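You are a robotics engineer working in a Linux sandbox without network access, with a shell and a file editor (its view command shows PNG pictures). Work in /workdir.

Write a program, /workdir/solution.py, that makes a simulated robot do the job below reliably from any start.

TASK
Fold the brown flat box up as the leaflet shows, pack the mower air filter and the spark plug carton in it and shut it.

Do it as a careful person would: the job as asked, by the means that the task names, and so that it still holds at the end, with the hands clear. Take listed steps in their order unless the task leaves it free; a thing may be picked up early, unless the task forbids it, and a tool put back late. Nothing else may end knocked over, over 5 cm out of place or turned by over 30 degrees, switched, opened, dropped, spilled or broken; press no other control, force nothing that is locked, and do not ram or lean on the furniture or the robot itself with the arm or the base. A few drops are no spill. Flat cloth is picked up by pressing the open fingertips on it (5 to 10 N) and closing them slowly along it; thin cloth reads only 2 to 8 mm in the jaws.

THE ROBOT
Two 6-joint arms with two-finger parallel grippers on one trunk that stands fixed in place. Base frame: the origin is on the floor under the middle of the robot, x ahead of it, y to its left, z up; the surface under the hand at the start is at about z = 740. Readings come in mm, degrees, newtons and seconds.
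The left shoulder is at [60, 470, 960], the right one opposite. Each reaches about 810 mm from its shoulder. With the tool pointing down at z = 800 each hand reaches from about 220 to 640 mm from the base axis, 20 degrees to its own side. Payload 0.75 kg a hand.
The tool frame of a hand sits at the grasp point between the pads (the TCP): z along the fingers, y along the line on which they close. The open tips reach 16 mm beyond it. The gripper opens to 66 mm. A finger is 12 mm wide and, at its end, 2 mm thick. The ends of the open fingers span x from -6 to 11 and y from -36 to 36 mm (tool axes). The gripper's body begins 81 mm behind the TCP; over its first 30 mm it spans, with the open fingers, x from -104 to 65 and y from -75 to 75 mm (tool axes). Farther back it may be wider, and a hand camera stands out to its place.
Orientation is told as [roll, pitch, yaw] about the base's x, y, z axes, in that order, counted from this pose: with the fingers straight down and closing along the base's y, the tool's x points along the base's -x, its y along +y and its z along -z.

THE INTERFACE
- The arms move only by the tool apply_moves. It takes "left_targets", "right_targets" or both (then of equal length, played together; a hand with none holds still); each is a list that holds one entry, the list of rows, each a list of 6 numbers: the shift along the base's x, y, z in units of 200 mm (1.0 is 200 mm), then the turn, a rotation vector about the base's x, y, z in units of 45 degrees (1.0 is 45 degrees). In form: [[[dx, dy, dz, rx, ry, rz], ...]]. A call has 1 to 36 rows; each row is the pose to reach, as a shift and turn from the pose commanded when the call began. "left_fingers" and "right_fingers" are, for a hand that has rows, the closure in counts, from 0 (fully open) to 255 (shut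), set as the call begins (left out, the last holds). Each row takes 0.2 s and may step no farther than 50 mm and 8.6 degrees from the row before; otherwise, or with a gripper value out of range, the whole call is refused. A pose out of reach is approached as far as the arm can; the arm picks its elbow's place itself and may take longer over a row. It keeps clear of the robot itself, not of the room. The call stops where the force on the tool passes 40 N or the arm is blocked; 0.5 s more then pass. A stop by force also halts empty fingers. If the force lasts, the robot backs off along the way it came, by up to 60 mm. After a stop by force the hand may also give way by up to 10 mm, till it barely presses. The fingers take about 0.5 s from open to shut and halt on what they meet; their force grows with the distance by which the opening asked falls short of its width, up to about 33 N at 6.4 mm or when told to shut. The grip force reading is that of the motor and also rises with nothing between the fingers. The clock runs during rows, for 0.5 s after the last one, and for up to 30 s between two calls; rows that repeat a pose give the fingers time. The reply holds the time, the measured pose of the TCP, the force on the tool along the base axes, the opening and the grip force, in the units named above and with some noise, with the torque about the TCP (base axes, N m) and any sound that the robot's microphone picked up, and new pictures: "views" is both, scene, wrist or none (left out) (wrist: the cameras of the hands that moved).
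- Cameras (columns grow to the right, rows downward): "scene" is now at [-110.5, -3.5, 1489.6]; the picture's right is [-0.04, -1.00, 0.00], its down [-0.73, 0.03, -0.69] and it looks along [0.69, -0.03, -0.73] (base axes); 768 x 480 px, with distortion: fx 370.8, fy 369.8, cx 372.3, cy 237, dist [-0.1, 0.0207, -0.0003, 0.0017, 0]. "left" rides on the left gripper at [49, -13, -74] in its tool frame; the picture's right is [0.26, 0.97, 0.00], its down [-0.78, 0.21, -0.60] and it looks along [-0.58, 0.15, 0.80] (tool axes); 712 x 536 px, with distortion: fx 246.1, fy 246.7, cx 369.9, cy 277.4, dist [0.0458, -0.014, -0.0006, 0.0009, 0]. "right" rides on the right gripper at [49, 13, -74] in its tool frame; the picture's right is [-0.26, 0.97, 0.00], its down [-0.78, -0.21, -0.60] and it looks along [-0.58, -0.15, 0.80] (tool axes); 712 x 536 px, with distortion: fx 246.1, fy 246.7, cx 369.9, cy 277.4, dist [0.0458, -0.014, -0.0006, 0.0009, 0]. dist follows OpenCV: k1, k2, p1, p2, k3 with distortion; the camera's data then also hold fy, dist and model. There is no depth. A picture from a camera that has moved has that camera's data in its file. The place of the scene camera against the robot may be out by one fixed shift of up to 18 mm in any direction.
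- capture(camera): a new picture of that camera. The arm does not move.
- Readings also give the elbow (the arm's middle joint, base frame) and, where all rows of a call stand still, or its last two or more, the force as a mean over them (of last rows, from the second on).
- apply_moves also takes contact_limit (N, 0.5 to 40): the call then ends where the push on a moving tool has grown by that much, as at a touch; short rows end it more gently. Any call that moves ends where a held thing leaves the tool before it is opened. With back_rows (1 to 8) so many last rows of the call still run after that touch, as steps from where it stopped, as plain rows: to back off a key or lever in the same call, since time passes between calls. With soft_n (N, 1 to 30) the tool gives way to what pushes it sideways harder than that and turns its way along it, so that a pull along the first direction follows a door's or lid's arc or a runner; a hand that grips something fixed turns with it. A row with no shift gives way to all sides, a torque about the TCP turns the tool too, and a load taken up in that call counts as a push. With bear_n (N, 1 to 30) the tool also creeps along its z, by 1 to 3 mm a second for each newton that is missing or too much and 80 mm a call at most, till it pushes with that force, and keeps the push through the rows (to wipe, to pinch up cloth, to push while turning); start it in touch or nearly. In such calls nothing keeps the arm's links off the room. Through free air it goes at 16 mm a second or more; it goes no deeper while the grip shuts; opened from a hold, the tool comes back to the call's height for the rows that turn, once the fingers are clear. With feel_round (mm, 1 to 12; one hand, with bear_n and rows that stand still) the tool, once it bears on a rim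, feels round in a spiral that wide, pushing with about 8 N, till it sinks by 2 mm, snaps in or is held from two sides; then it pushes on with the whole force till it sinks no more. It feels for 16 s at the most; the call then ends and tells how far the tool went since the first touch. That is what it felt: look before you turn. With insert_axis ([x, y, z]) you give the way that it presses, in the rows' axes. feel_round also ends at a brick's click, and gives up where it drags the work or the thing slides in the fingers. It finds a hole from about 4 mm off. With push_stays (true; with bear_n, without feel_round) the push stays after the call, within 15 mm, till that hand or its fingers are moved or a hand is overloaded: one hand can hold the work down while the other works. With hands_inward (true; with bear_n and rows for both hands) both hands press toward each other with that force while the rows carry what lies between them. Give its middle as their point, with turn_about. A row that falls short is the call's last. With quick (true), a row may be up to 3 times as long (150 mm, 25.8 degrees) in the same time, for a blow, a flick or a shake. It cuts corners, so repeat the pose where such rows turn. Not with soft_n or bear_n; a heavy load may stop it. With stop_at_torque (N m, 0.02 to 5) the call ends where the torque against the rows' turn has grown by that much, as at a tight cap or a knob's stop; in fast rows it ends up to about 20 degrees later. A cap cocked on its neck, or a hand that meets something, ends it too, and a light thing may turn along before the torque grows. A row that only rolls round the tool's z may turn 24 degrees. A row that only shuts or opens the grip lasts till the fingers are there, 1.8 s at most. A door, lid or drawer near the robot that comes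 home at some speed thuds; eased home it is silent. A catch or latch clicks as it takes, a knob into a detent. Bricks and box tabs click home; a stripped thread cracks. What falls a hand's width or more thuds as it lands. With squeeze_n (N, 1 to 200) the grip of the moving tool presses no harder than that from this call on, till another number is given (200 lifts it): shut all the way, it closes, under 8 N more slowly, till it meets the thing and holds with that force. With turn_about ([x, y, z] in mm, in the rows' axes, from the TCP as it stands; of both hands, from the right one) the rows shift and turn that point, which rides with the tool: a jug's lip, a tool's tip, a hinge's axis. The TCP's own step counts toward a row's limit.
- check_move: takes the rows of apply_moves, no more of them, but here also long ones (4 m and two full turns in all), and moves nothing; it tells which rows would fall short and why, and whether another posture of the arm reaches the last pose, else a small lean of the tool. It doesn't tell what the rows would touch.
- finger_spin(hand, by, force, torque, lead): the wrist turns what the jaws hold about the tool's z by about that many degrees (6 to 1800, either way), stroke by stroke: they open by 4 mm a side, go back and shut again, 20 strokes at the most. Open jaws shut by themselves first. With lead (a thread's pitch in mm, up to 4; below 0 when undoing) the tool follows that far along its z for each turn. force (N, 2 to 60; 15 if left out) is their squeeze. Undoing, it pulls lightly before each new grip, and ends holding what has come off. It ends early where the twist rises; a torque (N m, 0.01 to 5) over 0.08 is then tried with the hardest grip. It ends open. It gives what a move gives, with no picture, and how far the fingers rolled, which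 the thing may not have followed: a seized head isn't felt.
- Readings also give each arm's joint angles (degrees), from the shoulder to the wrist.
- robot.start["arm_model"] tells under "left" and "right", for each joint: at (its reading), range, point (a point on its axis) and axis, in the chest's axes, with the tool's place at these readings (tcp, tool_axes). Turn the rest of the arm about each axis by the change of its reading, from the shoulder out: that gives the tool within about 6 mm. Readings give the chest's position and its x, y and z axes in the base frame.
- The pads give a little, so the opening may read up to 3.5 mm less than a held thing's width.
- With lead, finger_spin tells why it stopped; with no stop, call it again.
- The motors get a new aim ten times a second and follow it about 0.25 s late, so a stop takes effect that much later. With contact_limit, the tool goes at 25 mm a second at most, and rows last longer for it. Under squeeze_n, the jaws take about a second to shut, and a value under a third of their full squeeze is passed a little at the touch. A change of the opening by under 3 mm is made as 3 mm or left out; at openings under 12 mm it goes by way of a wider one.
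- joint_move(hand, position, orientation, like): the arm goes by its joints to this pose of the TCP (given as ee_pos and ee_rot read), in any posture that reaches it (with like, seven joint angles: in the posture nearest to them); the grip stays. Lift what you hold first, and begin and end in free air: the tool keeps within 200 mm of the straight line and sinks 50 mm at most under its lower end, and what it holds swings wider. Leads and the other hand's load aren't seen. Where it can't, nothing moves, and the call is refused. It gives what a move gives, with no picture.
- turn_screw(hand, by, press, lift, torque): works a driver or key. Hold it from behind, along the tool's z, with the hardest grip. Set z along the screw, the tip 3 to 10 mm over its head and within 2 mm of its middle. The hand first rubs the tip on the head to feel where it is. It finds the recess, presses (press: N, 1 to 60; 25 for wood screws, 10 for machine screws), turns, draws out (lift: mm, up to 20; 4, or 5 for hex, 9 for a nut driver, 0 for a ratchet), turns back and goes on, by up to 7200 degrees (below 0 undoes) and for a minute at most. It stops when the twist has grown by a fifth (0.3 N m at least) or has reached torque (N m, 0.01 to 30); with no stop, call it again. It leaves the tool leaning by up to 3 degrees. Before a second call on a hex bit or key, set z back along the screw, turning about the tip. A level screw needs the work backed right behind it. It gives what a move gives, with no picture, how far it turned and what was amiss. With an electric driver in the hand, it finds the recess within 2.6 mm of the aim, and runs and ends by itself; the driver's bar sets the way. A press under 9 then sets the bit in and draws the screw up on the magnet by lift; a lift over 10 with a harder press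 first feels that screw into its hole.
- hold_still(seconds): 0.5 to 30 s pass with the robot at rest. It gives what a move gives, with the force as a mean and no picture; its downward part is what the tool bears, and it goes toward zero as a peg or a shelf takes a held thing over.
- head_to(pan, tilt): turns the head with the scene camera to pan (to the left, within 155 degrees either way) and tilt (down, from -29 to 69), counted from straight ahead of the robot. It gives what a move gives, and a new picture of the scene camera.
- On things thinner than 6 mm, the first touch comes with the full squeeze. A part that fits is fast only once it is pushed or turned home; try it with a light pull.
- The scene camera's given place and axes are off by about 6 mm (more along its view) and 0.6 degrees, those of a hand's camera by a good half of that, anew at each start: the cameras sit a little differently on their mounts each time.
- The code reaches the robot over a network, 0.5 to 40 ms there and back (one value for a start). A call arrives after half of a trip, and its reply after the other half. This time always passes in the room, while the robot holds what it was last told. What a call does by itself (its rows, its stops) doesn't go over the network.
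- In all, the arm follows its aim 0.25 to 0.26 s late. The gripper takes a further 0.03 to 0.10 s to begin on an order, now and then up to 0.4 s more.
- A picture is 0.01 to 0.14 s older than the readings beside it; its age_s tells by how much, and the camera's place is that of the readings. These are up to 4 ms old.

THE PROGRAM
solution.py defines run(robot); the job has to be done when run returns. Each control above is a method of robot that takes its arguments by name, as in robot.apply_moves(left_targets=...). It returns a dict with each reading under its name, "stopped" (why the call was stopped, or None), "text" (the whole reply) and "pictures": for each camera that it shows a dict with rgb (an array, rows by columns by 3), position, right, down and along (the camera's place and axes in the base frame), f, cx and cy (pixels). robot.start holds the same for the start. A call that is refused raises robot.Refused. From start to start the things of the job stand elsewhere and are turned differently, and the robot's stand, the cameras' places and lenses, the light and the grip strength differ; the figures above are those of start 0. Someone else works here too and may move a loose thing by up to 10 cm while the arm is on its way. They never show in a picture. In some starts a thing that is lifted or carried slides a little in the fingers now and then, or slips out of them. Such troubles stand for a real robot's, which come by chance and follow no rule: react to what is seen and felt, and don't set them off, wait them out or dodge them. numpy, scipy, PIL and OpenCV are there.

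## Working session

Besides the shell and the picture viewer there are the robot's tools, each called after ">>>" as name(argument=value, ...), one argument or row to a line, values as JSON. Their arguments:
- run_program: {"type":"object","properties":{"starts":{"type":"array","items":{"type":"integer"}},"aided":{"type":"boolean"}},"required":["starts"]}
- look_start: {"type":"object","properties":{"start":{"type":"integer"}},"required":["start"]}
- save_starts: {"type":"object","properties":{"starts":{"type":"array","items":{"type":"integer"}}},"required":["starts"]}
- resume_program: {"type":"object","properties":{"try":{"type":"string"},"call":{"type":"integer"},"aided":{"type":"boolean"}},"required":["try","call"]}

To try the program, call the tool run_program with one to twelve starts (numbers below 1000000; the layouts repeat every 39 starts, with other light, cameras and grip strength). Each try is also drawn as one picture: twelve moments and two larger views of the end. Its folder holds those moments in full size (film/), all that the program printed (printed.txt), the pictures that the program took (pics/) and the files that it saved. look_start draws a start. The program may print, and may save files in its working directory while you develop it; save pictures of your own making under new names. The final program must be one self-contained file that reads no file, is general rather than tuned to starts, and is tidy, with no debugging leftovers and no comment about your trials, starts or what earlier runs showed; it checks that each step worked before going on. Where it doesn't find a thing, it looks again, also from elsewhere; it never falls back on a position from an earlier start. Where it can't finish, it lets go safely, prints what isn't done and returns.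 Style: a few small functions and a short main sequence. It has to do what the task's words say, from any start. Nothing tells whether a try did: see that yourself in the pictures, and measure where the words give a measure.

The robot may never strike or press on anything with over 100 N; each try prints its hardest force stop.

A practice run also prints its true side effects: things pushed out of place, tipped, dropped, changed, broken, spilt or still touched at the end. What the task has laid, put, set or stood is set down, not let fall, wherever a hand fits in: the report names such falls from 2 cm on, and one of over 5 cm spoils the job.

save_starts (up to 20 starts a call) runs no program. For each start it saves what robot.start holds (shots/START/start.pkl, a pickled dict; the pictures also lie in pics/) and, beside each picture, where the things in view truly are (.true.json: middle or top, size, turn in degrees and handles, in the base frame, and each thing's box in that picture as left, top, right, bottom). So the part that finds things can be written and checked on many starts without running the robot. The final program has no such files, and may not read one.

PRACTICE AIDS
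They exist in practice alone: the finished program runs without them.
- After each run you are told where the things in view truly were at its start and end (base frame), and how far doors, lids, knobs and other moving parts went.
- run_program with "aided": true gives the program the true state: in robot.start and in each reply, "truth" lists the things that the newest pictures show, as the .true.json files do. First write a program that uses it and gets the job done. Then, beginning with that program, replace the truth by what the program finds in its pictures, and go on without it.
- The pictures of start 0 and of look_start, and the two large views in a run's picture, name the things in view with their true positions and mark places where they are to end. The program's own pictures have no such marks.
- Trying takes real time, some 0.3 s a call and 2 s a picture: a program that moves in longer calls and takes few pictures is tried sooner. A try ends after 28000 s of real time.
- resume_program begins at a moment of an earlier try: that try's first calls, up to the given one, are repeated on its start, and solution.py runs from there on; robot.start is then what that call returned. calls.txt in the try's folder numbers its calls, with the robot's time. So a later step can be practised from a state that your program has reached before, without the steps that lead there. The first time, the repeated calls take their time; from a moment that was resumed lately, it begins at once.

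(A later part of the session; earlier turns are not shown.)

```bash
cd /workdir && cat src/a_base.py src/c_mot.py
```

```text
"""Folds the flat mailer box, packs the air filter and the spark plug carton in it and shuts it.

The box is followed with a model of its panels that is fitted to the pictures. The same fit calibrates the arms,
whose readings are some degrees off. Lengths are in mm, angles in degrees and forces in newtons.
"""
import itertools
import re
from collections import namedtuple

import cv2
import numpy as np
from scipy.ndimage import gaussian_filter1d
from scipy.optimize import least_squares, minimize
from scipy.spatial.transform import Rotation

TABLE = 740.0
CARD = 3.0
X, Y, Z = np.eye(3)
inv = np.linalg.inv


class Trouble(Exception):
    """A step did not work and cannot be mended."""


# ---------------------------------------------------------------- geometry

def sind(degrees):
    return np.sin(np.radians(degrees))


def cosd(degrees):
    return np.cos(np.radians(degrees))


def turn(axis, degrees):
    """Rotation matrix about an axis."""
    return from_rotvec(unit(axis) * degrees)


def pose(rotation=np.eye(3), position=(0, 0, 0)):
    frame = np.eye(4)
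    frame[:3, :3], frame[:3, 3] = rotation, position
    return frame


def about(point, axis, degrees):
    """The motion that turns about an axis through a point."""
    rotation = turn(axis, degrees)
    return pose(rotation, point - rotation @ point)


def apply(frame, points):
    return np.asarray(points, float) @ frame[:3, :3].T + frame[:3, 3]


def unit(vector):
    vector = np.asarray(vector, float)
    return vector / np.linalg.norm(vector, axis=-1, keepdims=True)


def rotvec(rotation):
    return Rotation.from_matrix(rotation).as_rotvec(degrees=True)


def from_rotvec(degrees):
    return cv2.Rodrigues(np.radians(np.asarray(degrees, float)))[0]


def between(a, b, share):
    """The pose that lies this share of the way from a to b."""
    rotation = from_rotvec(rotvec(b[:3, :3] @ a[:3, :3].T) * share) @ a[:3, :3]
    return pose(rotation, a[:3, 3] + (b[:3, 3] - a[:3, 3]) * share)


def gap(a, b):
    """Distance and angle between two poses."""
    return np.linalg.norm(a[:3, 3] - b[:3, 3]), np.linalg.norm(rotvec(b[:3, :3] @ a[:3, :3].T))


def shifted(frame, shift):
    return pose(position=shift) @ frame


def on_table(x, y, yaw):
    return pose(turn(Z, yaw), [x, y, TABLE])


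def tool_frame(pointing, jaw):
    """The tool's turn with the fingers along `pointing` and its y as near to `jaw` as can be."""
    z = unit(pointing)
    y = unit(jaw - z * (z @ jaw))
    return pose(np.array([np.cross(y, z), y, z]).T)


def placed(frame, local, point):
    """The pose, turned as `frame`, that puts a point of the tool on a place."""
    return pose(frame[:3, :3], np.asarray(point, float) - frame[:3, :3] @ local)


# ---------------------------------------------------------------- the arms' kinematics

UPPER_ARM, UPPER_BEND, FOREARM, HAND = 305.9, 11.3, 300.0, 199.7
JOINT_LOW = np.array([-175.0, -104, 15, -175, -105, -175])
JOINT_HIGH = np.array([175.0, 70, 178, 175, 126, 175])
SIDE = {'left': 1, 'right': -1}
TOOL_DOWN = np.diag([-1.0, 1.0, -1.0])
PAD = np.array([3.8, 0, 16])  # the middle of the shut fingers' end, in the tool's frame
HAND_CORNERS = np.array([*itertools.product((-28, 28), (-75, 75), (-81, -111)),
                         *itertools.product((65,), (-26, 26), (-70, -100)),
                         *itertools.product((-104,), (-23, 23), (-95, -160))], float)
TRUNK = 180.0  # the robot lets no part of a hand come nearer than this x


def shoulder(hand):
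    return np.array([60.0, 470.0 * SIDE[hand], 960.0])


def chain(hand, q):
    """Tool pose, and a point and the axis of each joint, at the joint angles q."""
    s = SIDE[hand]
    r1 = turn(Z, -s * q[0])
    elbow = shoulder(hand) + r1 @ turn(Y, q[1] + UPPER_BEND) @ Z * UPPER_ARM
    r3 = r1 @ turn(Y, q[1] + q[2] - 90)
    wrist = elbow + r3 @ X * FOREARM
    r5 = r3 @ turn(X, -s * q[3]) @ turn(Y, q[4])
    r6 = r5 @ turn(X, -s * q[5])
    tool = pose(r6 @ turn(Y, 90), wrist + r6 @ X * HAND)
    points = np.array([shoulder(hand), shoulder(hand), elbow, wrist, wrist, wrist])
    axes = np.array([-s * Z, r1 @ Y, r1 @ Y, -s * r3 @ X, r5 @ Y, -s * r6 @ X])
    return tool, points, axes


def forward(hand, q):
    return chain(hand, q)[0]


def inverse(hand, tool, like=None):
    """Joint angles (elbow up) that reach a tool pose, nearest to `like`; None if it is too far."""
    s = SIDE[hand]
    arm = tool[:3, 3] - tool[:3, 2] * HAND - shoulder(hand)
    reach = np.linalg.norm(arm)
    if reach > UPPER_ARM + FOREARM - 0.01:
        return None
    q1 = -s * np.degrees(np.arctan2(arm[1], arm[0]))
    inner = np.degrees(np.arccos((UPPER_ARM ** 2 + FOREARM ** 2 - reach ** 2) / (2 * UPPER_ARM * FOREARM)))
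    lift = np.degrees(np.arcsin(FOREARM * np.sin(np.radians(inner)) / reach))
    q2 = np.degrees(np.arccos(arm[2] / reach)) - lift - UPPER_BEND
    q3 = 180 - inner + UPPER_BEND
    rest = (turn(Z, -s * q1) @ turn(Y, q2 + q3 - 90)).T @ tool[:3, :3] @ turn(Y, -90)
    q5 = np.degrees(np.arccos(np.clip(rest[0, 0], -1, 1)))
    q4 = -s * np.degrees(np.arctan2(rest[1, 0], -rest[2, 0]))
    q6 = -s * np.degrees(np.arctan2(rest[0, 1], rest[0, 2]))
    options = [np.array([q1, q2, q3, q4, q5, q6]),
               np.array([q1, q2, q3, q4 - 180 * np.sign(q4), -q5, q6 - 180 * np.sign(q6)])]
    if like is None:
        return options[0]
    for q in options:
        q[[3, 5]] += 360 * np.round((like[[3, 5]] - q[[3, 5]]) / 360)
    return min(options, key=lambda q: np.abs(q - like).sum())


def read_pose(reply, hand):
    rotation = Rotation.from_euler('xyz', reply[hand + '_ee_rot'], degrees=True).as_matrix()
    return pose(rotation @ TOOL_DOWN, reply[hand + '_ee_pos'])


def read_joints(reply, hand):
    """The joint readings, refined by the tool's pose, which is read more finely."""
    rough = np.delete(np.array(reply[hand + '_joint angles'], float), 2)
    fine = inverse(hand, read_pose(reply, hand), rough)
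    return rough if fine is None else fine


# ---------------------------------------------------------------- the box

def mirrored(half):
    return half + [(-x, y) for x, y in reversed(half)]


def box_panels():
    """name: (parent, point on the crease, crease axis, outline) in the flat box's frame: the origin is under
    the middle of the bottom, y points to the lid, and a positive angle folds a panel up."""
    panels = {
        'bottom': (None, (0, 0), X, mirrored([(91.5, -81.5), (91.5, 81.5)])),
        'front': ('bottom', (0, -81.5), -X, mirrored([(93.2, -130.5), (93.2, -87), (91.5, -81.5)])),
        'rim': ('front', (0, -130.5), -X, mirrored([(89, -137.3), (89, -130.5)])),
        'inner': ('rim', (0, -137.3), -X, mirrored([(33, -184.7), (34.7, -187.7), (66.3, -187.7), (68, -184.7),
                                                    (85.7, -184.7), (88.7, -137.3)])),
        'back': ('bottom', (0, 81.5), X, mirrored([(91.5, 81.5), (91.5, 130.5)])),
        'lid': ('back', (0, 130.5), X, mirrored([(88.3, 130.5), (88.3, 283.5)])),
        'flap': ('lid', (0, 283.5), X, mirrored([(82.7, 283.5), (71, 324.3)])),
    }
    for s, tag in ((1, '+'), (-1, '-')):
        def sided(outline):
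            return [(s * x, y) for x, y in outline][::s]
        panels['side' + tag] = ('bottom', (s * 91.5, 0), -s * Y,
                                sided([(91.5, -78.3), (140.7, -78.3), (140.7, 78.3), (91.5, 78.3)]))
        panels['front ear' + tag] = ('side' + tag, (0, -78.3), -X,
                                     sided([(95, -138.3), (128.7, -138.3), (138.7, -118.3), (138.7, -78.3), (95, -78.3)]))
        panels['back ear' + tag] = ('side' + tag, (0, 78.3), X,
                                    sided([(95, 78.3), (138.7, 78.3), (138.7, 114.3), (128.7, 134.3), (95, 134.3)]))
        panels['wing' + tag] = ('lid', (s * 87, 0), -s * Y,
                                sided([(88.3, 136.7), (98, 140), (106, 146), (113, 154), (121, 167), (128.3, 181),
                                       (128.3, 261), (88.3, 276)]))
    return {name: (parent, np.array([*point, CARD / 2]), axis, np.array(outline, float))
            for name, (parent, point, axis, outline) in panels.items()}


PANELS = box_panels()
CREASES = list(PANELS)[1:]


def panel_frames(folds):
    """For each panel the motion from its flat place to its folded one."""
    frames = {None: np.eye(4)}
    for name, (parent, point, axis, _) in PANELS.items():
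        frames[name] = frames[parent] @ about(point, axis, folds.get(name, 0.0))
    return frames


def crease_frame(name, along=0.0):
    """A frame on a flat panel's crease, in the box's frame: x points out over the panel, z up."""
    _, point, axis, _ = PANELS[name]
    outward = np.cross(Z, axis)
    return pose(np.array([outward, np.cross(Z, outward), Z]).T, point + np.abs(axis) * along)


def on_card(name, y, **folds):
    """A point (box frame) on a panel's outer face, in the middle of the box's width, from its y on the flat box."""
    return apply(panel_frames(folds)[name], [0, y, 0])


# ---------------------------------------------------------------- moving

COMPLIANCE = np.array([0.37, 0.2, 0.22, 0.6, 0.4, 0.6])  # degrees that each joint gives for 1 N m
CLEAR = TABLE + 110  # a height for the fingertips that clears the box while its lid lies flat
OVERVIEW = TABLE + 170  # a height for the fingertips from which the hand's camera sees the box well


def joint_torques(hand, joints, force, point=(0, 0, 0), torque=(0, 0, 0)):
    """The torque (N m) on each joint from a force at a point of the tool, and from a torque on it."""
    tool, points, axes = chain(hand, joints)
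    return np.cross(axes, apply(tool, point) - points) @ force / 1000 + axes @ torque


def gravity(hand, joints):
    """Roughly the torque (N m) that the arm's weight puts on each joint."""
    tool, points, axes = chain(hand, joints)
    masses = ((0.8, (points[0] + points[2]) / 2, 1), (0.9, (points[2] + points[3]) / 2, 2),
              (0.9, apply(tool, [-10, 0, -110]), 5))
    return np.array([sum(mass * np.cross(centre - points[j], -Z) @ axes[j] / 102
                         for mass, centre, last in masses if j <= last) for j in range(6)])


def jacobian(hand, joints):
    """The tool's shift (base axes) and turn (its own axes) for one degree of each joint."""
    tool, points, axes = chain(hand, joints)
    return np.vstack([np.radians(np.cross(axes, tool[:3, 3] - points)).T, (axes @ tool[:3, :3]).T])


def tip(opening, finger):
    """The end of one finger (-1 or 1) in the tool's frame."""
    return PAD + Y * finger * (opening / 2 + 2)


def raised(tool, height=CLEAR):
    return shifted(tool, Z * max(0.0, height - apply(tool, PAD)[2]))


def home(hand):
    return pose(TOOL_DOWN, [340, 400 * SIDE[hand], 1000])


def bearing(force):
    """The options of a move that keeps pressing straight down."""
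    return dict(press=force, bear_n=force, push_stays=True, insert_axis=[0, 0, -1])


def sample(start, waypoints, speed):
    """Poses, one for each row, along straight lines through the waypoints at `speed` mm a row, easing in at the end."""
    corners = [start, *waypoints]
    lengths = [max(d / speed, a / min(5.5, speed * 0.5), 1e-6) for d, a in map(gap, corners, corners[1:])]
    marks = np.r_[0, np.cumsum(lengths)]
    easing = [d / speed for d in (1.5, 5, 12, 24) if d / speed < min(1.6, marks[-1] * 0.8) and speed > 3]
    steady = marks[-1] - max(easing, default=0)
    times = np.r_[np.linspace(0, steady, int(np.ceil(steady)) + 1)[1:], marks[-1] - np.array([0, *easing][-2::-1])]
    legs = np.clip(np.searchsorted(marks, times) - 1, 0, len(lengths) - 1)
    return [between(corners[i], corners[i + 1], (t - marks[i]) / lengths[i]) for i, t in zip(legs, times)]


class Arm:
    """One arm. Its joints come to rest off their command, by a bias, a sag under the arm's weight and a play from
    friction. A Kalman filter learns these, and the error of `aim`, the commanded pose; the rows make up for them."""

    def __init__(self, hand, belief, reply):
        self.hand, self.belief, self.contact, self.carrying = hand, belief, PAD, False
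        self.lag = np.array([[-0.1, 0, 0, 0, -0.1, 0], [0, 0.2, 0.06, 0.6, 0.3, 0], [0.15, 1.0, 0.45, 0.2, 0.2, 0.2]])
        self.cov = np.diag(np.r_[[0.1, 0.3, 0.3, 0.1, 0.1, 0.1], [0, 0.05, 0.08, 0.2, 0.2, 0],
                                 [0.05, 0.2, 0.15, 0.07, 0.07, 0.07], np.zeros(6)] ** 2)
        self.read(reply)
        self.restart()

    def read(self, reply):
        hand = self.hand
        self.joints, self.opening = read_joints(reply, hand), reply[hand + '_grip_width']
        self.strain = joint_torques(hand, self.joints, reply[hand + '_contact_force'], torque=reply[hand + '_torque'])

    def restart(self):
        """At the start and after a stop, the command is known only from where the arm stands and how it strains."""
        self.wanted, self.way, self.travel, self.press = self.joints, np.zeros(6), np.zeros(6), 0.0
        behind = (self.lag * self.causes(self.joints)).sum(0) + COMPLIANCE * self.strain
        self.aim = forward(self.hand, self.joints - behind)
        self.cov[18:, :] = self.cov[:, 18:] = 0
        self.cov[18:, 18:] = np.diag([2.5, 2.5, 3, 0.5, 0.5, 0.3]) ** 2

    def causes(self, joints):
        return np.array([np.ones(6), gravity(self.hand, joints), -self.way * max(0.45, 1 - self.press / 30)])

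    def tool(self):
        """Where the tool truly is."""
        return forward(self.hand, self.joints + self.belief[self.hand + ' joints'])

    def goal(self):
        """Where the tool was last asked to be."""
        return forward(self.hand, self.wanted + self.belief[self.hand + ' joints'])

    def reading(self, tool, like=None, margin=3.0):
        """The joint readings at a true tool pose; None if it is out of the joints' range."""
        zero = self.belief[self.hand + ' joints']
        joints = inverse(self.hand, tool, None if like is None else like + zero)
        if joints is not None and (JOINT_LOW + margin < joints - zero).all() and (joints - zero < JOINT_HIGH - margin).all():
            return joints - zero
        return None

    def room(self, tool):
        """How far the robot reckons the hand to be from its trunk at this pose."""
        return apply(forward(self.hand, self.reading(tool)), HAND_CORNERS)[:, 0].min() - TRUNK

    def reaches(self, *tools):
        """Whether the arm can take all these poses with room to spare and its wrist bent."""
        return all((joints := self.reading(tool, margin=12)) is not None and joints[4] > 20 and self.room(tool) > 8
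                   for tool in tools)

    def nearest_x(self, y):
        """How near to the trunk the hand can work on the table when it is upright and its jaws close along x."""
        return 274 - self.room(placed(tool_frame(-Z, X), PAD, [260, y, TABLE]))

    def course(self, waypoints, speed):
        """The joint readings, one for each row, along a path of true tool poses."""
        course = [self.wanted]
        for tool in sample(self.goal(), waypoints, speed):
            joints = self.reading(tool, course[-1])
            if joints is None or np.abs(joints - course[-1]).max() > 30:
                raise Trouble(f'the {self.hand} arm cannot follow its path at {tool[:3, 3].round()}')
            course.append(joints)
        return course[1:]

    def rows(self, course, press):
        """The rows for a course of joint readings, while the point `contact` bears down with `press` newtons."""
        start, rows = self.aim, []
        for joints in course:
            step = joints - self.wanted
            self.travel = np.where(step * self.travel >= 0, self.travel + step, step)
            self.way = np.clip(self.way + step / 0.12, -1, 1)
            self.cov[range(6), range(6)] += np.array([1, 6, 6, 2, 3, 2]) ** 2 * 1e-4 * min(np.abs(step[:5]).max(), 3)
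            self.wanted = joints
            self.press += np.clip(press - self.press, -8, 5)
            give = COMPLIANCE * joint_torques(self.hand, joints, -Z * self.press, self.contact)
            aim = forward(self.hand, joints + give - (self.lag * self.causes(joints)).sum(0))
            distance, angle = gap(self.aim, aim)
            self.aim = between(self.aim, aim, 1 / max(1, distance / 49, angle / 8.4))
            rows.append([*(self.aim[:3, 3] - start[:3, 3]) / 200, *rotvec(self.aim[:3, :3] @ start[:3, :3].T) / 45])
        return rows

    def learn(self):
        """After a move through free air: learns from the joints that moved how far they trail."""
        moved = (np.abs(self.way) == 1) & (np.abs(self.travel) > 0.2)
        sent, causes = inverse(self.hand, self.aim, self.joints), self.causes(self.joints)
        if sent is None or not moved.any():
            return
        slopes = np.hstack([*map(np.diag, causes), np.linalg.pinv(jacobian(self.hand, sent))])[moved]
        surprise = (self.joints - sent - (self.lag * causes).sum(0))[moved]
        gain = self.cov @ slopes.T @ inv(slopes @ self.cov @ slopes.T + np.eye(moved.sum()) * 0.07 ** 2)
        change = gain @ surprise
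        self.cov -= gain @ slopes @ self.cov
        self.lag += change[:18].reshape(3, 6)
        self.lag[2] = np.clip(self.lag[2], 0.05, 2.0)
        self.aim = shifted(self.aim @ pose(from_rotvec(change[21:])), change[18:21])


class Rig:
    """The robot with what is known about it and about the box."""

    def __init__(self, robot):
        self.robot, self.reply, self.belief, self.clicks = robot, robot.start, Belief(), 0
        self.arms = {hand: Arm(hand, self.belief, robot.start) for hand in SIDE}
        self.left, self.right = self.arms.values()

    def take(self, reply):
        self.reply = reply
        self.clicks += str(reply.get('heard')).count('click')
        for arm in self.arms.values():
            arm.read(reply)

    def view(self, camera):
        return View(camera, {**self.reply, **self.robot.capture(camera=camera)})

    def wait(self, seconds):
        self.take(self.robot.hold_still(seconds=seconds))

    def play(self, hand, course, fingers=None, free=True, press=0.0, **options):
        """Plays a course of joint readings. Returns False if it was stopped."""
        arm, slips = self.arms[hand], 0
        course = course + course[-1:] * max(1, int(abs(press - arm.press) / 5) + 2 - len(course))
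        if fingers is not None:
            options[hand + '_fingers'] = int(round(255 * (1 - fingers / 66)))
        while course:
            self.take(self.robot.apply_moves(**{hand + '_targets': [arm.rows(course[:36], press)]}, **options))
            stop, played = self.reply['stopped'] or '', 36
            if stop or 'out of reach' in self.reply['text']:
                for each in self.arms.values() if stop else [arm]:
                    each.restart()
                row = re.search(r'row (\d+).*left the tool', stop)
                if not row or arm.carrying or slips > 2:
                    return False
                played, slips, arm.press = max(int(row[1]) - 1, 0), slips + 1, press  # card slid off a finger
            course = course[played:]
        if free and not press:
            arm.learn()
        return True

    def move(self, hand, *waypoints, speed=28.0, settle=None, **options):
        """Moves the tool through true poses; with `settle`, goes on until it is that near to the last one."""
        arm = self.arms[hand]
        course = arm.course(waypoints, speed)
        done = self.play(hand, course, **options)
        for _ in range(4 if done and settle else 0):
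            if gap(arm.tool(), arm.goal())[0] < settle:
                break
            arm.wanted = arm.joints
            self.play(hand, course[-1:])
        return done

    def swing(self, hand, tool, *onward, **options):
        """Goes to a pose in free air by turning each joint evenly, never below its lower end; then straight on."""
        start, end = self.arms[hand].wanted + self.belief[hand + ' joints'], inverse(hand, tool)
        if end is None:
            raise Trouble(f'the {hand} arm cannot reach {tool[:3, 3].round()}')
        path = [forward(hand, start + (end - start) * share) for share in np.linspace(0, 1, 11)]
        floor = min(apply(path[0], PAD)[2], apply(tool, PAD)[2])
        return self.move(hand, *[raised(step, floor) for step in path[1:]], *onward, **options)

    def park(self, *hands):
        for hand in hands:
            if gap(self.arms[hand].goal(), home(hand))[0] > 20:
                self.swing(hand, home(hand))

    def bear(self, hand, tool, contact, force, opening):
        """Sets a point of the tool down on what lies under it at this pose, and bears on it."""
        self.arms[hand].contact = contact
        self.swing(hand, raised(tool), shifted(tool, Z * 30), fingers=opening)
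        self.move(hand, shifted(tool, Z * 6), settle=2.0)
        self.move(hand, tool, speed=3, free=False)
        self.move(hand, tool, press=force)

    def lift_off(self, hand, height=45.0):
        """Ends a press by going straight up."""
        self.move(hand, shifted(self.arms[hand].goal(), Z * height), speed=10, free=False)
        self.arms[hand].restart()
```

```bash
cd /workdir && cat src/d_cal.py src/e_items.py
```

```text
# ---------------------------------------------------------------- finding the box and getting to know the arms

def survey_pose(rig, hand, lean, swing, roll):
    """A tool pose from which the hand's camera sees the flat box, leaning less where the wrist would be straight."""
    middle = apply(rig.belief.box(), [0, 20 + 50 * SIDE[hand], 0])
    heading = unit((middle - shoulder(hand)) * [1, 1, 0])
    across = np.cross(Z, heading)
    pointing = turn(heading, swing * SIDE[hand]) @ turn(across, -lean) @ -Z
    frame = tool_frame(pointing, turn(Z, roll * SIDE[hand]) @ across)
    sight = frame[:3, :3] @ unit([-0.25, 0, 1])
    place = middle - sight * 130 / -sight[2]
    place[0] = np.clip(place[0], 290 + 120 * pointing[0], 440)
    while (joints := inverse(hand, shifted(frame, place))) is None or joints[2] < 40:
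        place = place + unit((shoulder(hand) - place) * [0.3, 1, 0]) * 10
    if lean > 0 and (joints[4] < 28 or abs(joints[3]) > 80):
        return survey_pose(rig, hand, lean - 5, swing, roll)
    return shifted(frame, place)


def calibrate(rig, hand):
    """Learns an arm's zero errors and its camera's mount from pictures of the flat box."""
    shift = mount_shift(rig.view(hand))
    if shift is not None:
        rig.belief.expect(hand + ' mount', [*shift, 0, 0, 0], [0.7, 0.7, 1.0, 0.25, 0.25, 0.25])
    suited = 0
    for count, angles in enumerate(((10, 0, 20), (45, 25, -50), (20, -25, 70), (35, 0, 0), (0, 15, -20))):
        rig.swing(hand, survey_pose(rig, hand, *angles))
        views = [rig.view(hand)]
        rig.belief.update(views, (38, 24, 12, 6, 3, 3) if count < 3 else (12, 6, 3, 3))
        suited += rig.belief.suits(views)
    rig.park(hand)
    return suited >= 3


def survey(rig):
    """Finds the flat box and learns the arms' and cameras' errors from it. It must lie still all the while."""
    belief = rig.belief
    rig.park(*SIDE)
    for pan, tilt in ((3, 54), (3, 52), (15, 54), (-10, 48)):
        belief.forget()
        view = View('scene', rig.robot.head_to(pan=pan, tilt=tilt))
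        place = search_box(view, view.pose, {})
        if place is None:
            continue
        belief.expect('box', place, [20, 20, 4])
        belief.update([view], (28, 18, 12, 7, 7))
        if all(calibrate(rig, hand) and belief.suits([rig.view('scene')]) for hand in SIDE):
            for key in ('left joints', 'left mount', 'right joints', 'right mount'):
                belief.expect(key, belief[key], belief.SURE)
            return
    raise Trouble('the flat box is not found')


def refit(belief, views, choices):
    """Fits the box to pictures, choosing among the given angles for some creases; says whether the result suits."""
    belief.scan(views, choices, 3.5, 7)
    belief.scan(views, {name: belief[name] + np.arange(-5, 6, 2.5) for name in choices}, 1.5, 4)
    belief.update(views, (4, 3, 3))
    return belief.suits(views)


def watch(rig, hand=None, choices=None):
    """Follows the box with the scene camera and a hand's camera. If it is not where it was, searches the table."""
    belief, choices = rig.belief, choices or {}
    known = belief.x.copy(), belief.cov.copy()
    for attempt in range(3):
        views = [rig.view(camera) for camera in ('scene', hand) if camera]
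        for search in (False, True):
            belief.x, belief.cov = (part.copy() for part in known)
            if search:
                place = search_box(views[0], belief.camera(views[0]), belief.folds())
                belief.expect('box', belief['box'] if place is None else place, [8, 8, 3])
            if refit(belief, views, choices):
                return
        belief.x, belief.cov = (part.copy() for part in known)
        if hand:
            rig.move(hand, between(rig.arms[hand].goal(), home(hand), 0.4 + 0.6 * attempt))
    raise Trouble('the box is not found again')


# ---------------------------------------------------------------- the filter and the carton

Item = namedtuple('Item', 'name size hues squeeze slot')
ITEMS = (Item('air filter', (110, 52, 20), (0, 39), 10, (22, 5)),
         Item('spark plug carton', (88, 22, 22), (44, 70), 8, (-38, 5)))
WAITING_PLACES = [on_table(x, -335, 90) for x in (305, 395, 485)]


def item_corners(item, place):
    length, width, height = item.size
    return apply(place, list(itertools.product((-length / 2, length / 2), (-width / 2, width / 2), (0, height))))


def item_patch(view, camera, item):
    """The pixels of the largest patch of an item's colour on the table, and their base x, y; None if there is none."""
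    hue, saturation, value = cv2.cvtColor(view.rgb, cv2.COLOR_RGB2HSV).transpose(2, 0, 1)
    stronger_than_card = saturation * value > np.interp(hue, [20, 26, 40, 47], [65, 120, 120, 95])
    pixels = np.argwhere((hue >= item.hues[0]) & (hue <= item.hues[1]) & stronger_than_card)[:, ::-1]
    places = view.places(camera, pixels, TABLE + 15)
    near = (np.abs(places - [480, -50]) < [270, 390]).all(1)
    if near.sum() < 15:
        return None
    pixels, places = pixels[near], places[near]
    cells, plan = ((places - [210, -440]) / 3).astype(int).T, np.zeros((181, 261), np.uint8)
    plan[tuple(cells)] = 1
    labels = cv2.connectedComponents(cv2.dilate(plan, np.ones((7, 7), np.uint8)))[1]
    chosen = labels[tuple(cells)] == np.bincount(labels[plan > 0]).argmax()
    return pixels[chosen], places[chosen]


def fit_item(view, camera, item):
    """The pose at which an item's silhouette covers its colour and none of the table; None if it is not seen."""
    patch = item_patch(view, camera, item)
    if patch is None:
        return None
    coloured = cv2.fillConvexPoly(np.zeros(view.rgb.shape[:2], np.uint8), cv2.convexHull(patch[0].astype(np.int32)), 1)
    size = np.ptp(patch[0], axis=0).max()
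    step, rim = max(1, size // 70), np.ones((size // 2 + 9,) * 2, np.uint8)
    rows, columns = np.array(np.nonzero(cv2.dilate(coloured, rim)[::step, ::step])) * step
    rgb = view.rgb[rows, columns]
    evidence = np.where(coloured[rows, columns], 1.0, -0.05 * is_card(rgb) - is_table(rgb))

    def cover(place):
        corners = view.pixels(camera, item_corners(item, on_table(*place)))
        hull = cv2.convexHull(corners.astype(np.float32))[:, 0]
        outward = unit((np.roll(hull, -1, 0) - hull)[:, ::-1] * [1, -1])
        beyond = (np.c_[columns, rows] @ outward.T - (hull * outward).sum(1)).max(1)
        return np.clip(0.5 - beyond / (2 * step), 0, 1) @ evidence * step ** 2, cv2.contourArea(hull)

    middle, _, angle = cv2.minAreaRect(patch[1].astype(np.float32))
    fits = [minimize(lambda x: -cover(x)[0], start, method='Nelder-Mead',
                     options=dict(initial_simplex=start + np.eye(4, 3, -1) * 8, xatol=0.2, fatol=1))
            for start in np.array([[*middle, angle + extra] for extra in (0, 45, 90, 135)])]
    place = min(fits, key=lambda fit: fit.fun).x
    score, area = cover(place)
    return on_table(*place) if score > 0.15 * area else None


def see_item(rig, camera, item):
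    view = rig.view(camera)
    return fit_item(view, rig.belief.camera(view), item)


def find_item(rig, item):
    """An item's pose from the scene camera, or else from the right hand's camera at several places."""
    rig.park(*SIDE)
    for spot in (None, (400, -250), (470, -120), (320, -100)):
        if spot:
            rig.swing('right', pose(TOOL_DOWN, [*spot, TABLE + 220]), fingers=66)
        place = see_item(rig, 'right' if spot else 'scene', item)
        if place is not None:
            return place
    raise Trouble(f'the {item.name} is not found')


def item_grips(rig, place, target):
    """The ways to take an item across its middle and set it down at the target, the easiest first.
    Each is a pair of tool poses; the hand leans along the item where that lengthens its reach."""
    grips = []
    for lean, end, flip in itertools.product((20, 10, 30), (1, -1), (1, -1)):
        grip = placed(tool_frame([sind(lean), 0, -cosd(lean)], flip * Y), PAD, [3, 0, 6])
        pair = place @ pose(turn(Z, 90 - 90 * end)) @ grip, target @ grip
        if rig.right.reaches(*pair, *(shifted(tool, Z * 90) for tool in pair)):
            rolls = [rig.right.reading(tool)[5] for tool in pair]
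            grips.append((abs(lean - 20) * 8 + np.abs(rolls).max() + np.ptp(rolls), pair))
    return [pair for _, pair in sorted(grips, key=lambda grip: grip[0])]


def drag_nearer(rig, item, place):
    """Presses the shut fingers lightly on an item that lies too far off to be gripped, and drags it toward the arm."""
    def on_top(point):
        away = (point - shoulder('right')) * [1, 1, 0]
        lean = np.clip((np.linalg.norm(away) - 530) / 3.2, 15, 50)
        return placed(tool_frame(unit(away) * sind(lean) - Z * cosd(lean), np.cross(Z, away)), PAD, point)

    top = apply(place, Z * item.size[2])
    way = np.array([420, -230, top[2]]) - top
    rig.bear('right', on_top(top), PAD, 7, 0)
    rig.move('right', on_top(top + way * 130 / max(np.linalg.norm(way), 130)), speed=10, press=7)
    rig.lift_off('right', 90)


def pick(rig, item, place, target):
    """Takes an item, after closer looks from above. Returns the tool's pose for setting it down, or None."""
    for _ in range(3):
        grips = item_grips(rig, place, target)
        if not grips:
            return drag_nearer(rig, item, place)
        above = shifted(grips[0][0], Z * 90)
        if gap(rig.right.goal(), above)[0] < 25 and gap(rig.right.goal(), above)[1] < 20:
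            break
        rig.swing('right', above, fingers=min(item.size[1] + 22, 66))
        place = see_item(rig, 'right', item)
        if place is None:
            return None
    else:
        return None
    take, put = grips[0]
    rig.move('right', shifted(take, Z * 28), settle=1.5)
    again = see_item(rig, 'right', item)
    unmoved = again is not None and (np.abs(apply(inv(place), again[:3, 3])[:2]) < [20, 6]).all()
    if unmoved and rig.move('right', take, speed=5, settle=2.0, contact_limit=20):
        rig.move('right', take, fingers=0, squeeze_n=item.squeeze, free=False)
        rig.wait(1)
        rig.right.carrying = abs(rig.right.opening - item.size[1] + 1) < 5
    return put if rig.right.carrying else None


def carry(rig, item, place, target):
    """Carries an item to the target, as low as the way allows, and sets it down."""
    arm, put = rig.right, pick(rig, item, place, target)
    if put is not None:
        start, box = arm.goal(), rig.belief.box()
        boxed = [np.abs(apply(inv(box), tool[:3, 3])[:2]).max() < 130 for tool in (start, put)]
        way = [shifted(start, Z * (64 if boxed[0] else 34)), shifted(put, Z * (64 if boxed[1] else 34))]
        if boxed[1] and not boxed[0] and apply(inv(box), start[:3, 3])[1] < -200:
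            way[1:1] = [shifted(put, Z * height - box[:3, 1] * 190) for height in (34, 64)]
        if rig.move('right', way[0], speed=12, free=False) and rig.swing('right', *way[1:], speed=18, settle=2.0):
            rig.move('right', put, speed=10, free=False)
            rig.move('right', put, press=2)
    arm.carrying = False
    rig.move('right', arm.goal(), fingers=min(item.size[1] + 16, 66), free=False)
    rig.move('right', raised(arm.goal()), speed=18, free=False)


def bring(rig, item, choose_target, arrived):
    """Carries an item until it is seen to have arrived."""
    for attempt in itertools.count():
        place = find_item(rig, item)
        if arrived(item_corners(item, place)):
            return
        if attempt == 8:
            raise Trouble(f'the {item.name} cannot be moved')
        carry(rig, item, place, choose_target())


def clear_space(rig):
    """Moves the things that lie where the box is to be folded to the side."""
    def aside(corners):
        return (corners[:, 1] < np.interp(corners[:, 0], [425, 440, 500, 560], [-265, -150, -90, -20])).all()

    for item, other in zip(ITEMS, ITEMS[::-1]):
        def free_place():
            taken = item_corners(other, find_item(rig, other))[:, :2]
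            return max(WAITING_PLACES, key=lambda place: np.linalg.norm(taken - place[:2, 3], axis=1).min())

        bring(rig, item, free_place, aside)


def pack(rig):
    """Lays both things in the tray, side by side and clear of where the flap and the wings go in."""
    def packed(corners):
        return (np.abs(apply(inv(rig.belief.box()), corners)[:, :2] - [0, 7]) < [78, 69]).all()

    for item in ITEMS * 2:
        def slot():
            watch(rig)
            return rig.belief.box() @ pose(turn(Z, 90), [*item.slot, CARD])

        bring(rig, item, slot, packed)
```

```bash
cd /workdir && cat src/f_fold.py
```

```text
# ---------------------------------------------------------------- sliding the box and creasing its panels

def leaning(hand, lean):
    """The tool's turn in the box's frame with the jaws across the box and the hand leaning toward its own arm."""
    return tool_frame([0, -SIDE[hand] * sind(lean), -cosd(lean)], SIDE[hand] * X)


def hold_down(rig, hand, point, lean, force):
    """Presses the shut fingers on a point of the box that lies flat on the table."""
    tool = rig.belief.box() @ placed(leaning(hand, lean), PAD, [*point, CARD])
    rig.bear(hand, tool, PAD, force, 0)
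    rig.move(hand, tool, **bearing(force))


def face_grip(rig, name, point, pointing, flip):
    """The tool's pose for a grip on both faces of a panel; point and pointing are given in the flat box."""
    return rig.belief.panel(name) @ placed(tool_frame(pointing, flip * Z), PAD, [*point, CARD / 2])


def take_wall(rig, hand, tool):
    """Grips a standing panel by its faces; says whether there is card between the fingers."""
    rig.swing(hand, raised(tool), shifted(tool, -tool[:3, 2] * 30), fingers=26)
    rig.move(hand, tool, settle=1.5)
    rig.move(hand, tool, fingers=0, squeeze_n=25, free=False)
    return 0.5 < rig.arms[hand].opening < 6


def leave_wall(rig, hand):
    arm = rig.arms[hand]
    rig.move(hand, arm.goal(), fingers=24, free=False)
    away = shifted(arm.goal(), -arm.goal()[:3, 2] * 45)
    rig.move(hand, away, raised(away))


def drag_box(rig, target):
    """Drags the flat box under the left fingertips. That does not turn it."""
    box = rig.belief.box()
    way = (target - box)[:3, 3]
    hold_down(rig, 'left', (np.clip(296 - apply(box, Y * 112)[0], 0, 50), 112), 15, 12)
    rig.move('left', shifted(rig.left.goal(), way), speed=10, **bearing(12))
    rig.belief.expect('box', rig.belief['box'] + way, [3, 3, 2])
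    rig.lift_off('left')


def turn_box(rig):
    """Turns the flat box square: each hand in turn drags its end of the box round the other one's fingertips,
    a little too far, as the arms give."""
    box, yaw = rig.belief.box(), rig.belief['box'][2] - 7
    hold_down(rig, 'right', (np.clip(305 - apply(box, -Y * 160)[0], 0, 70), -160), 35, 12)
    hold_down(rig, 'left', (30, 112), 15, 12)
    for hand, pin, share in (('right', rig.left, 0.6), ('left', rig.right, 0.4)):
        motion = about(apply(pin.goal(), PAD), Z, -yaw * share)
        rig.move(hand, motion @ rig.arms[hand].goal(), speed=10, **bearing(12))
    rig.belief.expect('box', rig.belief['box'] * [1, 1, 0], [3, 3, 2])
    for hand in SIDE:
        rig.lift_off(hand)
    rig.move('left', raised(rig.left.goal(), OVERVIEW))
    rig.park('right')
    watch(rig, 'left')


def far_wall_grip(rig):
    return face_grip(rig, 'side+', (121, 15), [-cosd(15), -sind(15), 0], -1)


def steer_box(rig, target):
    """Takes the box by its far side wall and slides it, square to the robot."""
    box, tool = rig.belief.box(), far_wall_grip(rig)
    if take_wall(rig, 'left', tool):
        rig.move('left', *[between(box, target, share) @ inv(box) @ tool for share in (0.25, 0.5, 0.75, 1)],
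                 speed=12, settle=2.0)
        rig.belief.expect('box', [*target[:2, 3], 0], [3, 3, 2])
    leave_wall(rig, 'left')


def slide_box(rig, x, y):
    """Slides the box to a place. It is turned square as soon as it has a wall to be held by."""
    walled = rig.belief['side+'] > 55
    target = on_table(x, y, 0 if walled else rig.belief['box'][2])
    for attempt in itertools.count():
        distance, angle = gap(rig.belief.box(), target)
        if distance < (9 if walled else 18) + 2 * attempt and (angle < 3 + attempt or not walled):
            return
        if attempt == 5:
            raise Trouble('the box does not slide')
        (steer_box if walled else drag_box)(rig, target)
        rig.move('left', raised(rig.left.goal(), OVERVIEW))
        watch(rig, 'left')


def jaw_span(width, inset, lean, angle):
    """The opening at which leaning jaws, whose inner tip stands `inset` inside a crease, hold its panel at an angle."""
    reach = np.linspace(0, width, 50)
    x, z = inset + reach * cosd(angle) + CARD / 2 * sind(angle), reach * sind(angle) - CARD / 2 * (1 + cosd(angle))
    touched = z * cosd(lean) - x * sind(lean) > -2
    return (x * cosd(lean) + z * sind(lean))[touched].max(initial=0)


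def pinch(rig, name, along, width, over, place, effort):
    """Raises a panel toward the angle `over`: the left hand's inner fingertip holds the card down inside the crease,
    the outer finger bears on the panel's edge, and the hand leans over and shuts. As the hand opens, it draws the
    box back toward its `place`."""
    arm, angle = rig.left, rig.belief[name]
    flat = angle < 5
    inset = min(60 - width, 12) if flat else min(0.92 * width, 57 - width * cosd(angle))
    lean, top = (-2.8, 18) if flat else (-1.0, np.interp(inset, [18, 34], [49, 35]))
    force, squeeze = (24 + effort, 16 + effort / 2) if flat else (21 if inset < 30 else 25, 13)
    crease, flip = rig.belief.box() @ crease_frame(name, along), np.sign(crease_frame(name)[:2, 0].sum())
    drift = np.clip(place[:3, 3] - rig.belief.box()[:3, 3], -25, 25)

    def standing(lean, opening):
        arm.contact = tip(opening, -flip)
        return crease @ placed(tool_frame([sind(lean), 0, -cosd(lean)], flip * X), arm.contact, [-inset - 2, 0, CARD / 2])

    span = jaw_span(width, inset, lean, angle)
    rig.bear('left', standing(lean, min(span + 9, 66)), arm.contact, force, min(span + 9, 66))
    rig.move('left', standing(lean, span), fingers=span - 6, squeeze_n=squeeze, speed=3, **bearing(force))
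    last = jaw_span(width, inset, top, min(over, 124 if inset < 30 else 180)) - 2
    for _ in range(9):
        before, upright = arm.opening, lean < top
        lean = min(lean + (21 if flat else 12.5), top)
        opening = max(before - 10, last, jaw_span(width, inset, lean, 85 + lean) if upright else 0)
        if not rig.move('left', standing(lean, (before + opening) / 2), fingers=opening,
                        squeeze_n=squeeze if upright else 20, speed=8, **bearing(force)):
            top = lean
            break
        if lean == top and (arm.opening < last + 3 or angle < 18 or (arm.opening > before - 2 and not upright)):
            break
    rig.wait(12 if arm.opening < 0.5 * width else 3)
    rig.move('left', standing(lean, arm.opening), **bearing(7))
    for share in (0.33, 0.67, 1.0)[0 if arm.opening < 35 else 2 if flat else 1:]:
        opening = arm.opening + (66 - arm.opening) * share
        rig.move('left', shifted(standing(top + (15 - top) * share, opening), drift * share), fingers=opening,
                 speed=10, **bearing(7))
    rig.belief.expect('box', rig.belief['box'] + drift - crease[:3, 0] * 10, [3, 3, 1])
    rig.lift_off('left', 20)
    upright = shifted(standing(0, 66), drift)
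    rig.move('left', raised(upright), raised(shifted(upright, crease[:3, 0] * (inset - 60)), OVERVIEW))


def crease_up(rig, name, along, width, wanted):
    """Pinches a panel up, again and again, until it rests at about `wanted` degrees. The card springs back to 0.6 of
    the angle that it was held at."""
    place, over = rig.belief.box(), wanted / 0.6
    for attempt in itertools.count():
        angle = rig.belief[name]
        if angle >= wanted - 4:
            return
        if attempt == 15:
            raise Trouble(f'the {name} does not stay up')
        if gap(rig.belief.box(), place)[0] > 35 or gap(rig.belief.box(), place)[1] > 10:
            slide_box(rig, *place[:2, 3])
        pinch(rig, name, along, width, over, place, min(2 * attempt, 6))
        watch(rig, 'left', {name: np.arange(0, 116, 5)})
        over += 5 * (angle > 0.7 * wanted)


def fold_ear(rig, name):
    """Takes an ear from above and swings it far into the tray, so that it springs back to a right angle; a front
    ear to a little less, so that it will lie close against the front wall."""
    s, start = (1 if name[-1] == '+' else -1), rig.belief[name]
    end, over = (1, 160) if name.startswith('back') else (-1, 147)
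    crease = rig.belief.panel('side' + name[-1]) @ crease_frame(name)

    def arc(tool, first, last):
        angles = np.linspace(first, last, int(abs(last - first) / 10) + 2)
        return [about(crease[:3, 3], -crease[:3, 1], angle - start) @ tool for angle in angles]

    grips = [face_grip(rig, name, (s * 121, end * 110), -s * X, flip) for flip in (1, -1)]
    tool = min(grips, key=lambda tool: abs(inverse('left', arc(tool, start, over / 2)[-1])[5]))
    if take_wall(rig, 'left', tool):
        rig.move('left', *arc(tool, start, over), speed=10, free=False)
        rig.wait(15)
        rig.move('left', *arc(tool, over, 0.56 * over), speed=10, free=False)
        rig.belief.expect(name, 0.56 * over, 4)
    leave_wall(rig, 'left')
    watch(rig, 'left', {name: np.arange(-15, 116, 5)})


def fold_sides(rig):
    """The box is first brought into reach, but not toward the leaflet behind it. It is turned if the pinching hand
    would have to lean along its own forearm."""
    for _ in range(3):
        x = rig.belief['box'][0]
        depth = apply(rig.belief.box(), EDGE_POINT)[:, 0].max() - x
        slide_box(rig, max(486 - depth, min(x, 345)), 200)
        if rig.belief['box'][2] > -10:
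            break
        turn_box(rig)
    crease_up(rig, 'side+', 0, 49.2, 85)
    slide_box(rig, rig.left.nearest_x(200) + 118, 200)
    crease_up(rig, 'side-', 0, 49.2, 85)


def fold_ears(rig):
    slide_box(rig, rig.left.nearest_x(200) + 93, 200)
    for side, x in (('+', -50), ('-', 70)):
        hold_down(rig, 'right', (x, -168), 35, 10)
        for name in ('front ear' + side, 'back ear' + side) * 3:
            if rig.belief[name] < 66:
                fold_ear(rig, name)
        rig.lift_off('right')
    rig.park('right')
    if min(rig.belief[name] for name in CREASES if 'ear' in name) < 66:
        raise Trouble('an ear does not stay in')


def crease_lid(rig):
    """Raises the wings to a right angle and the flap less far, so that it will wedge behind the front wall."""
    slide_box(rig, 330, 85)
    crease_up(rig, 'wing+', 221, 41.3, 89)
    slide_box(rig, rig.left.nearest_x(290) + 114, 70)
    crease_up(rig, 'wing-', 221, 41.3, 89)
    crease_up(rig, 'flap', 0, 40.8, 63)
```

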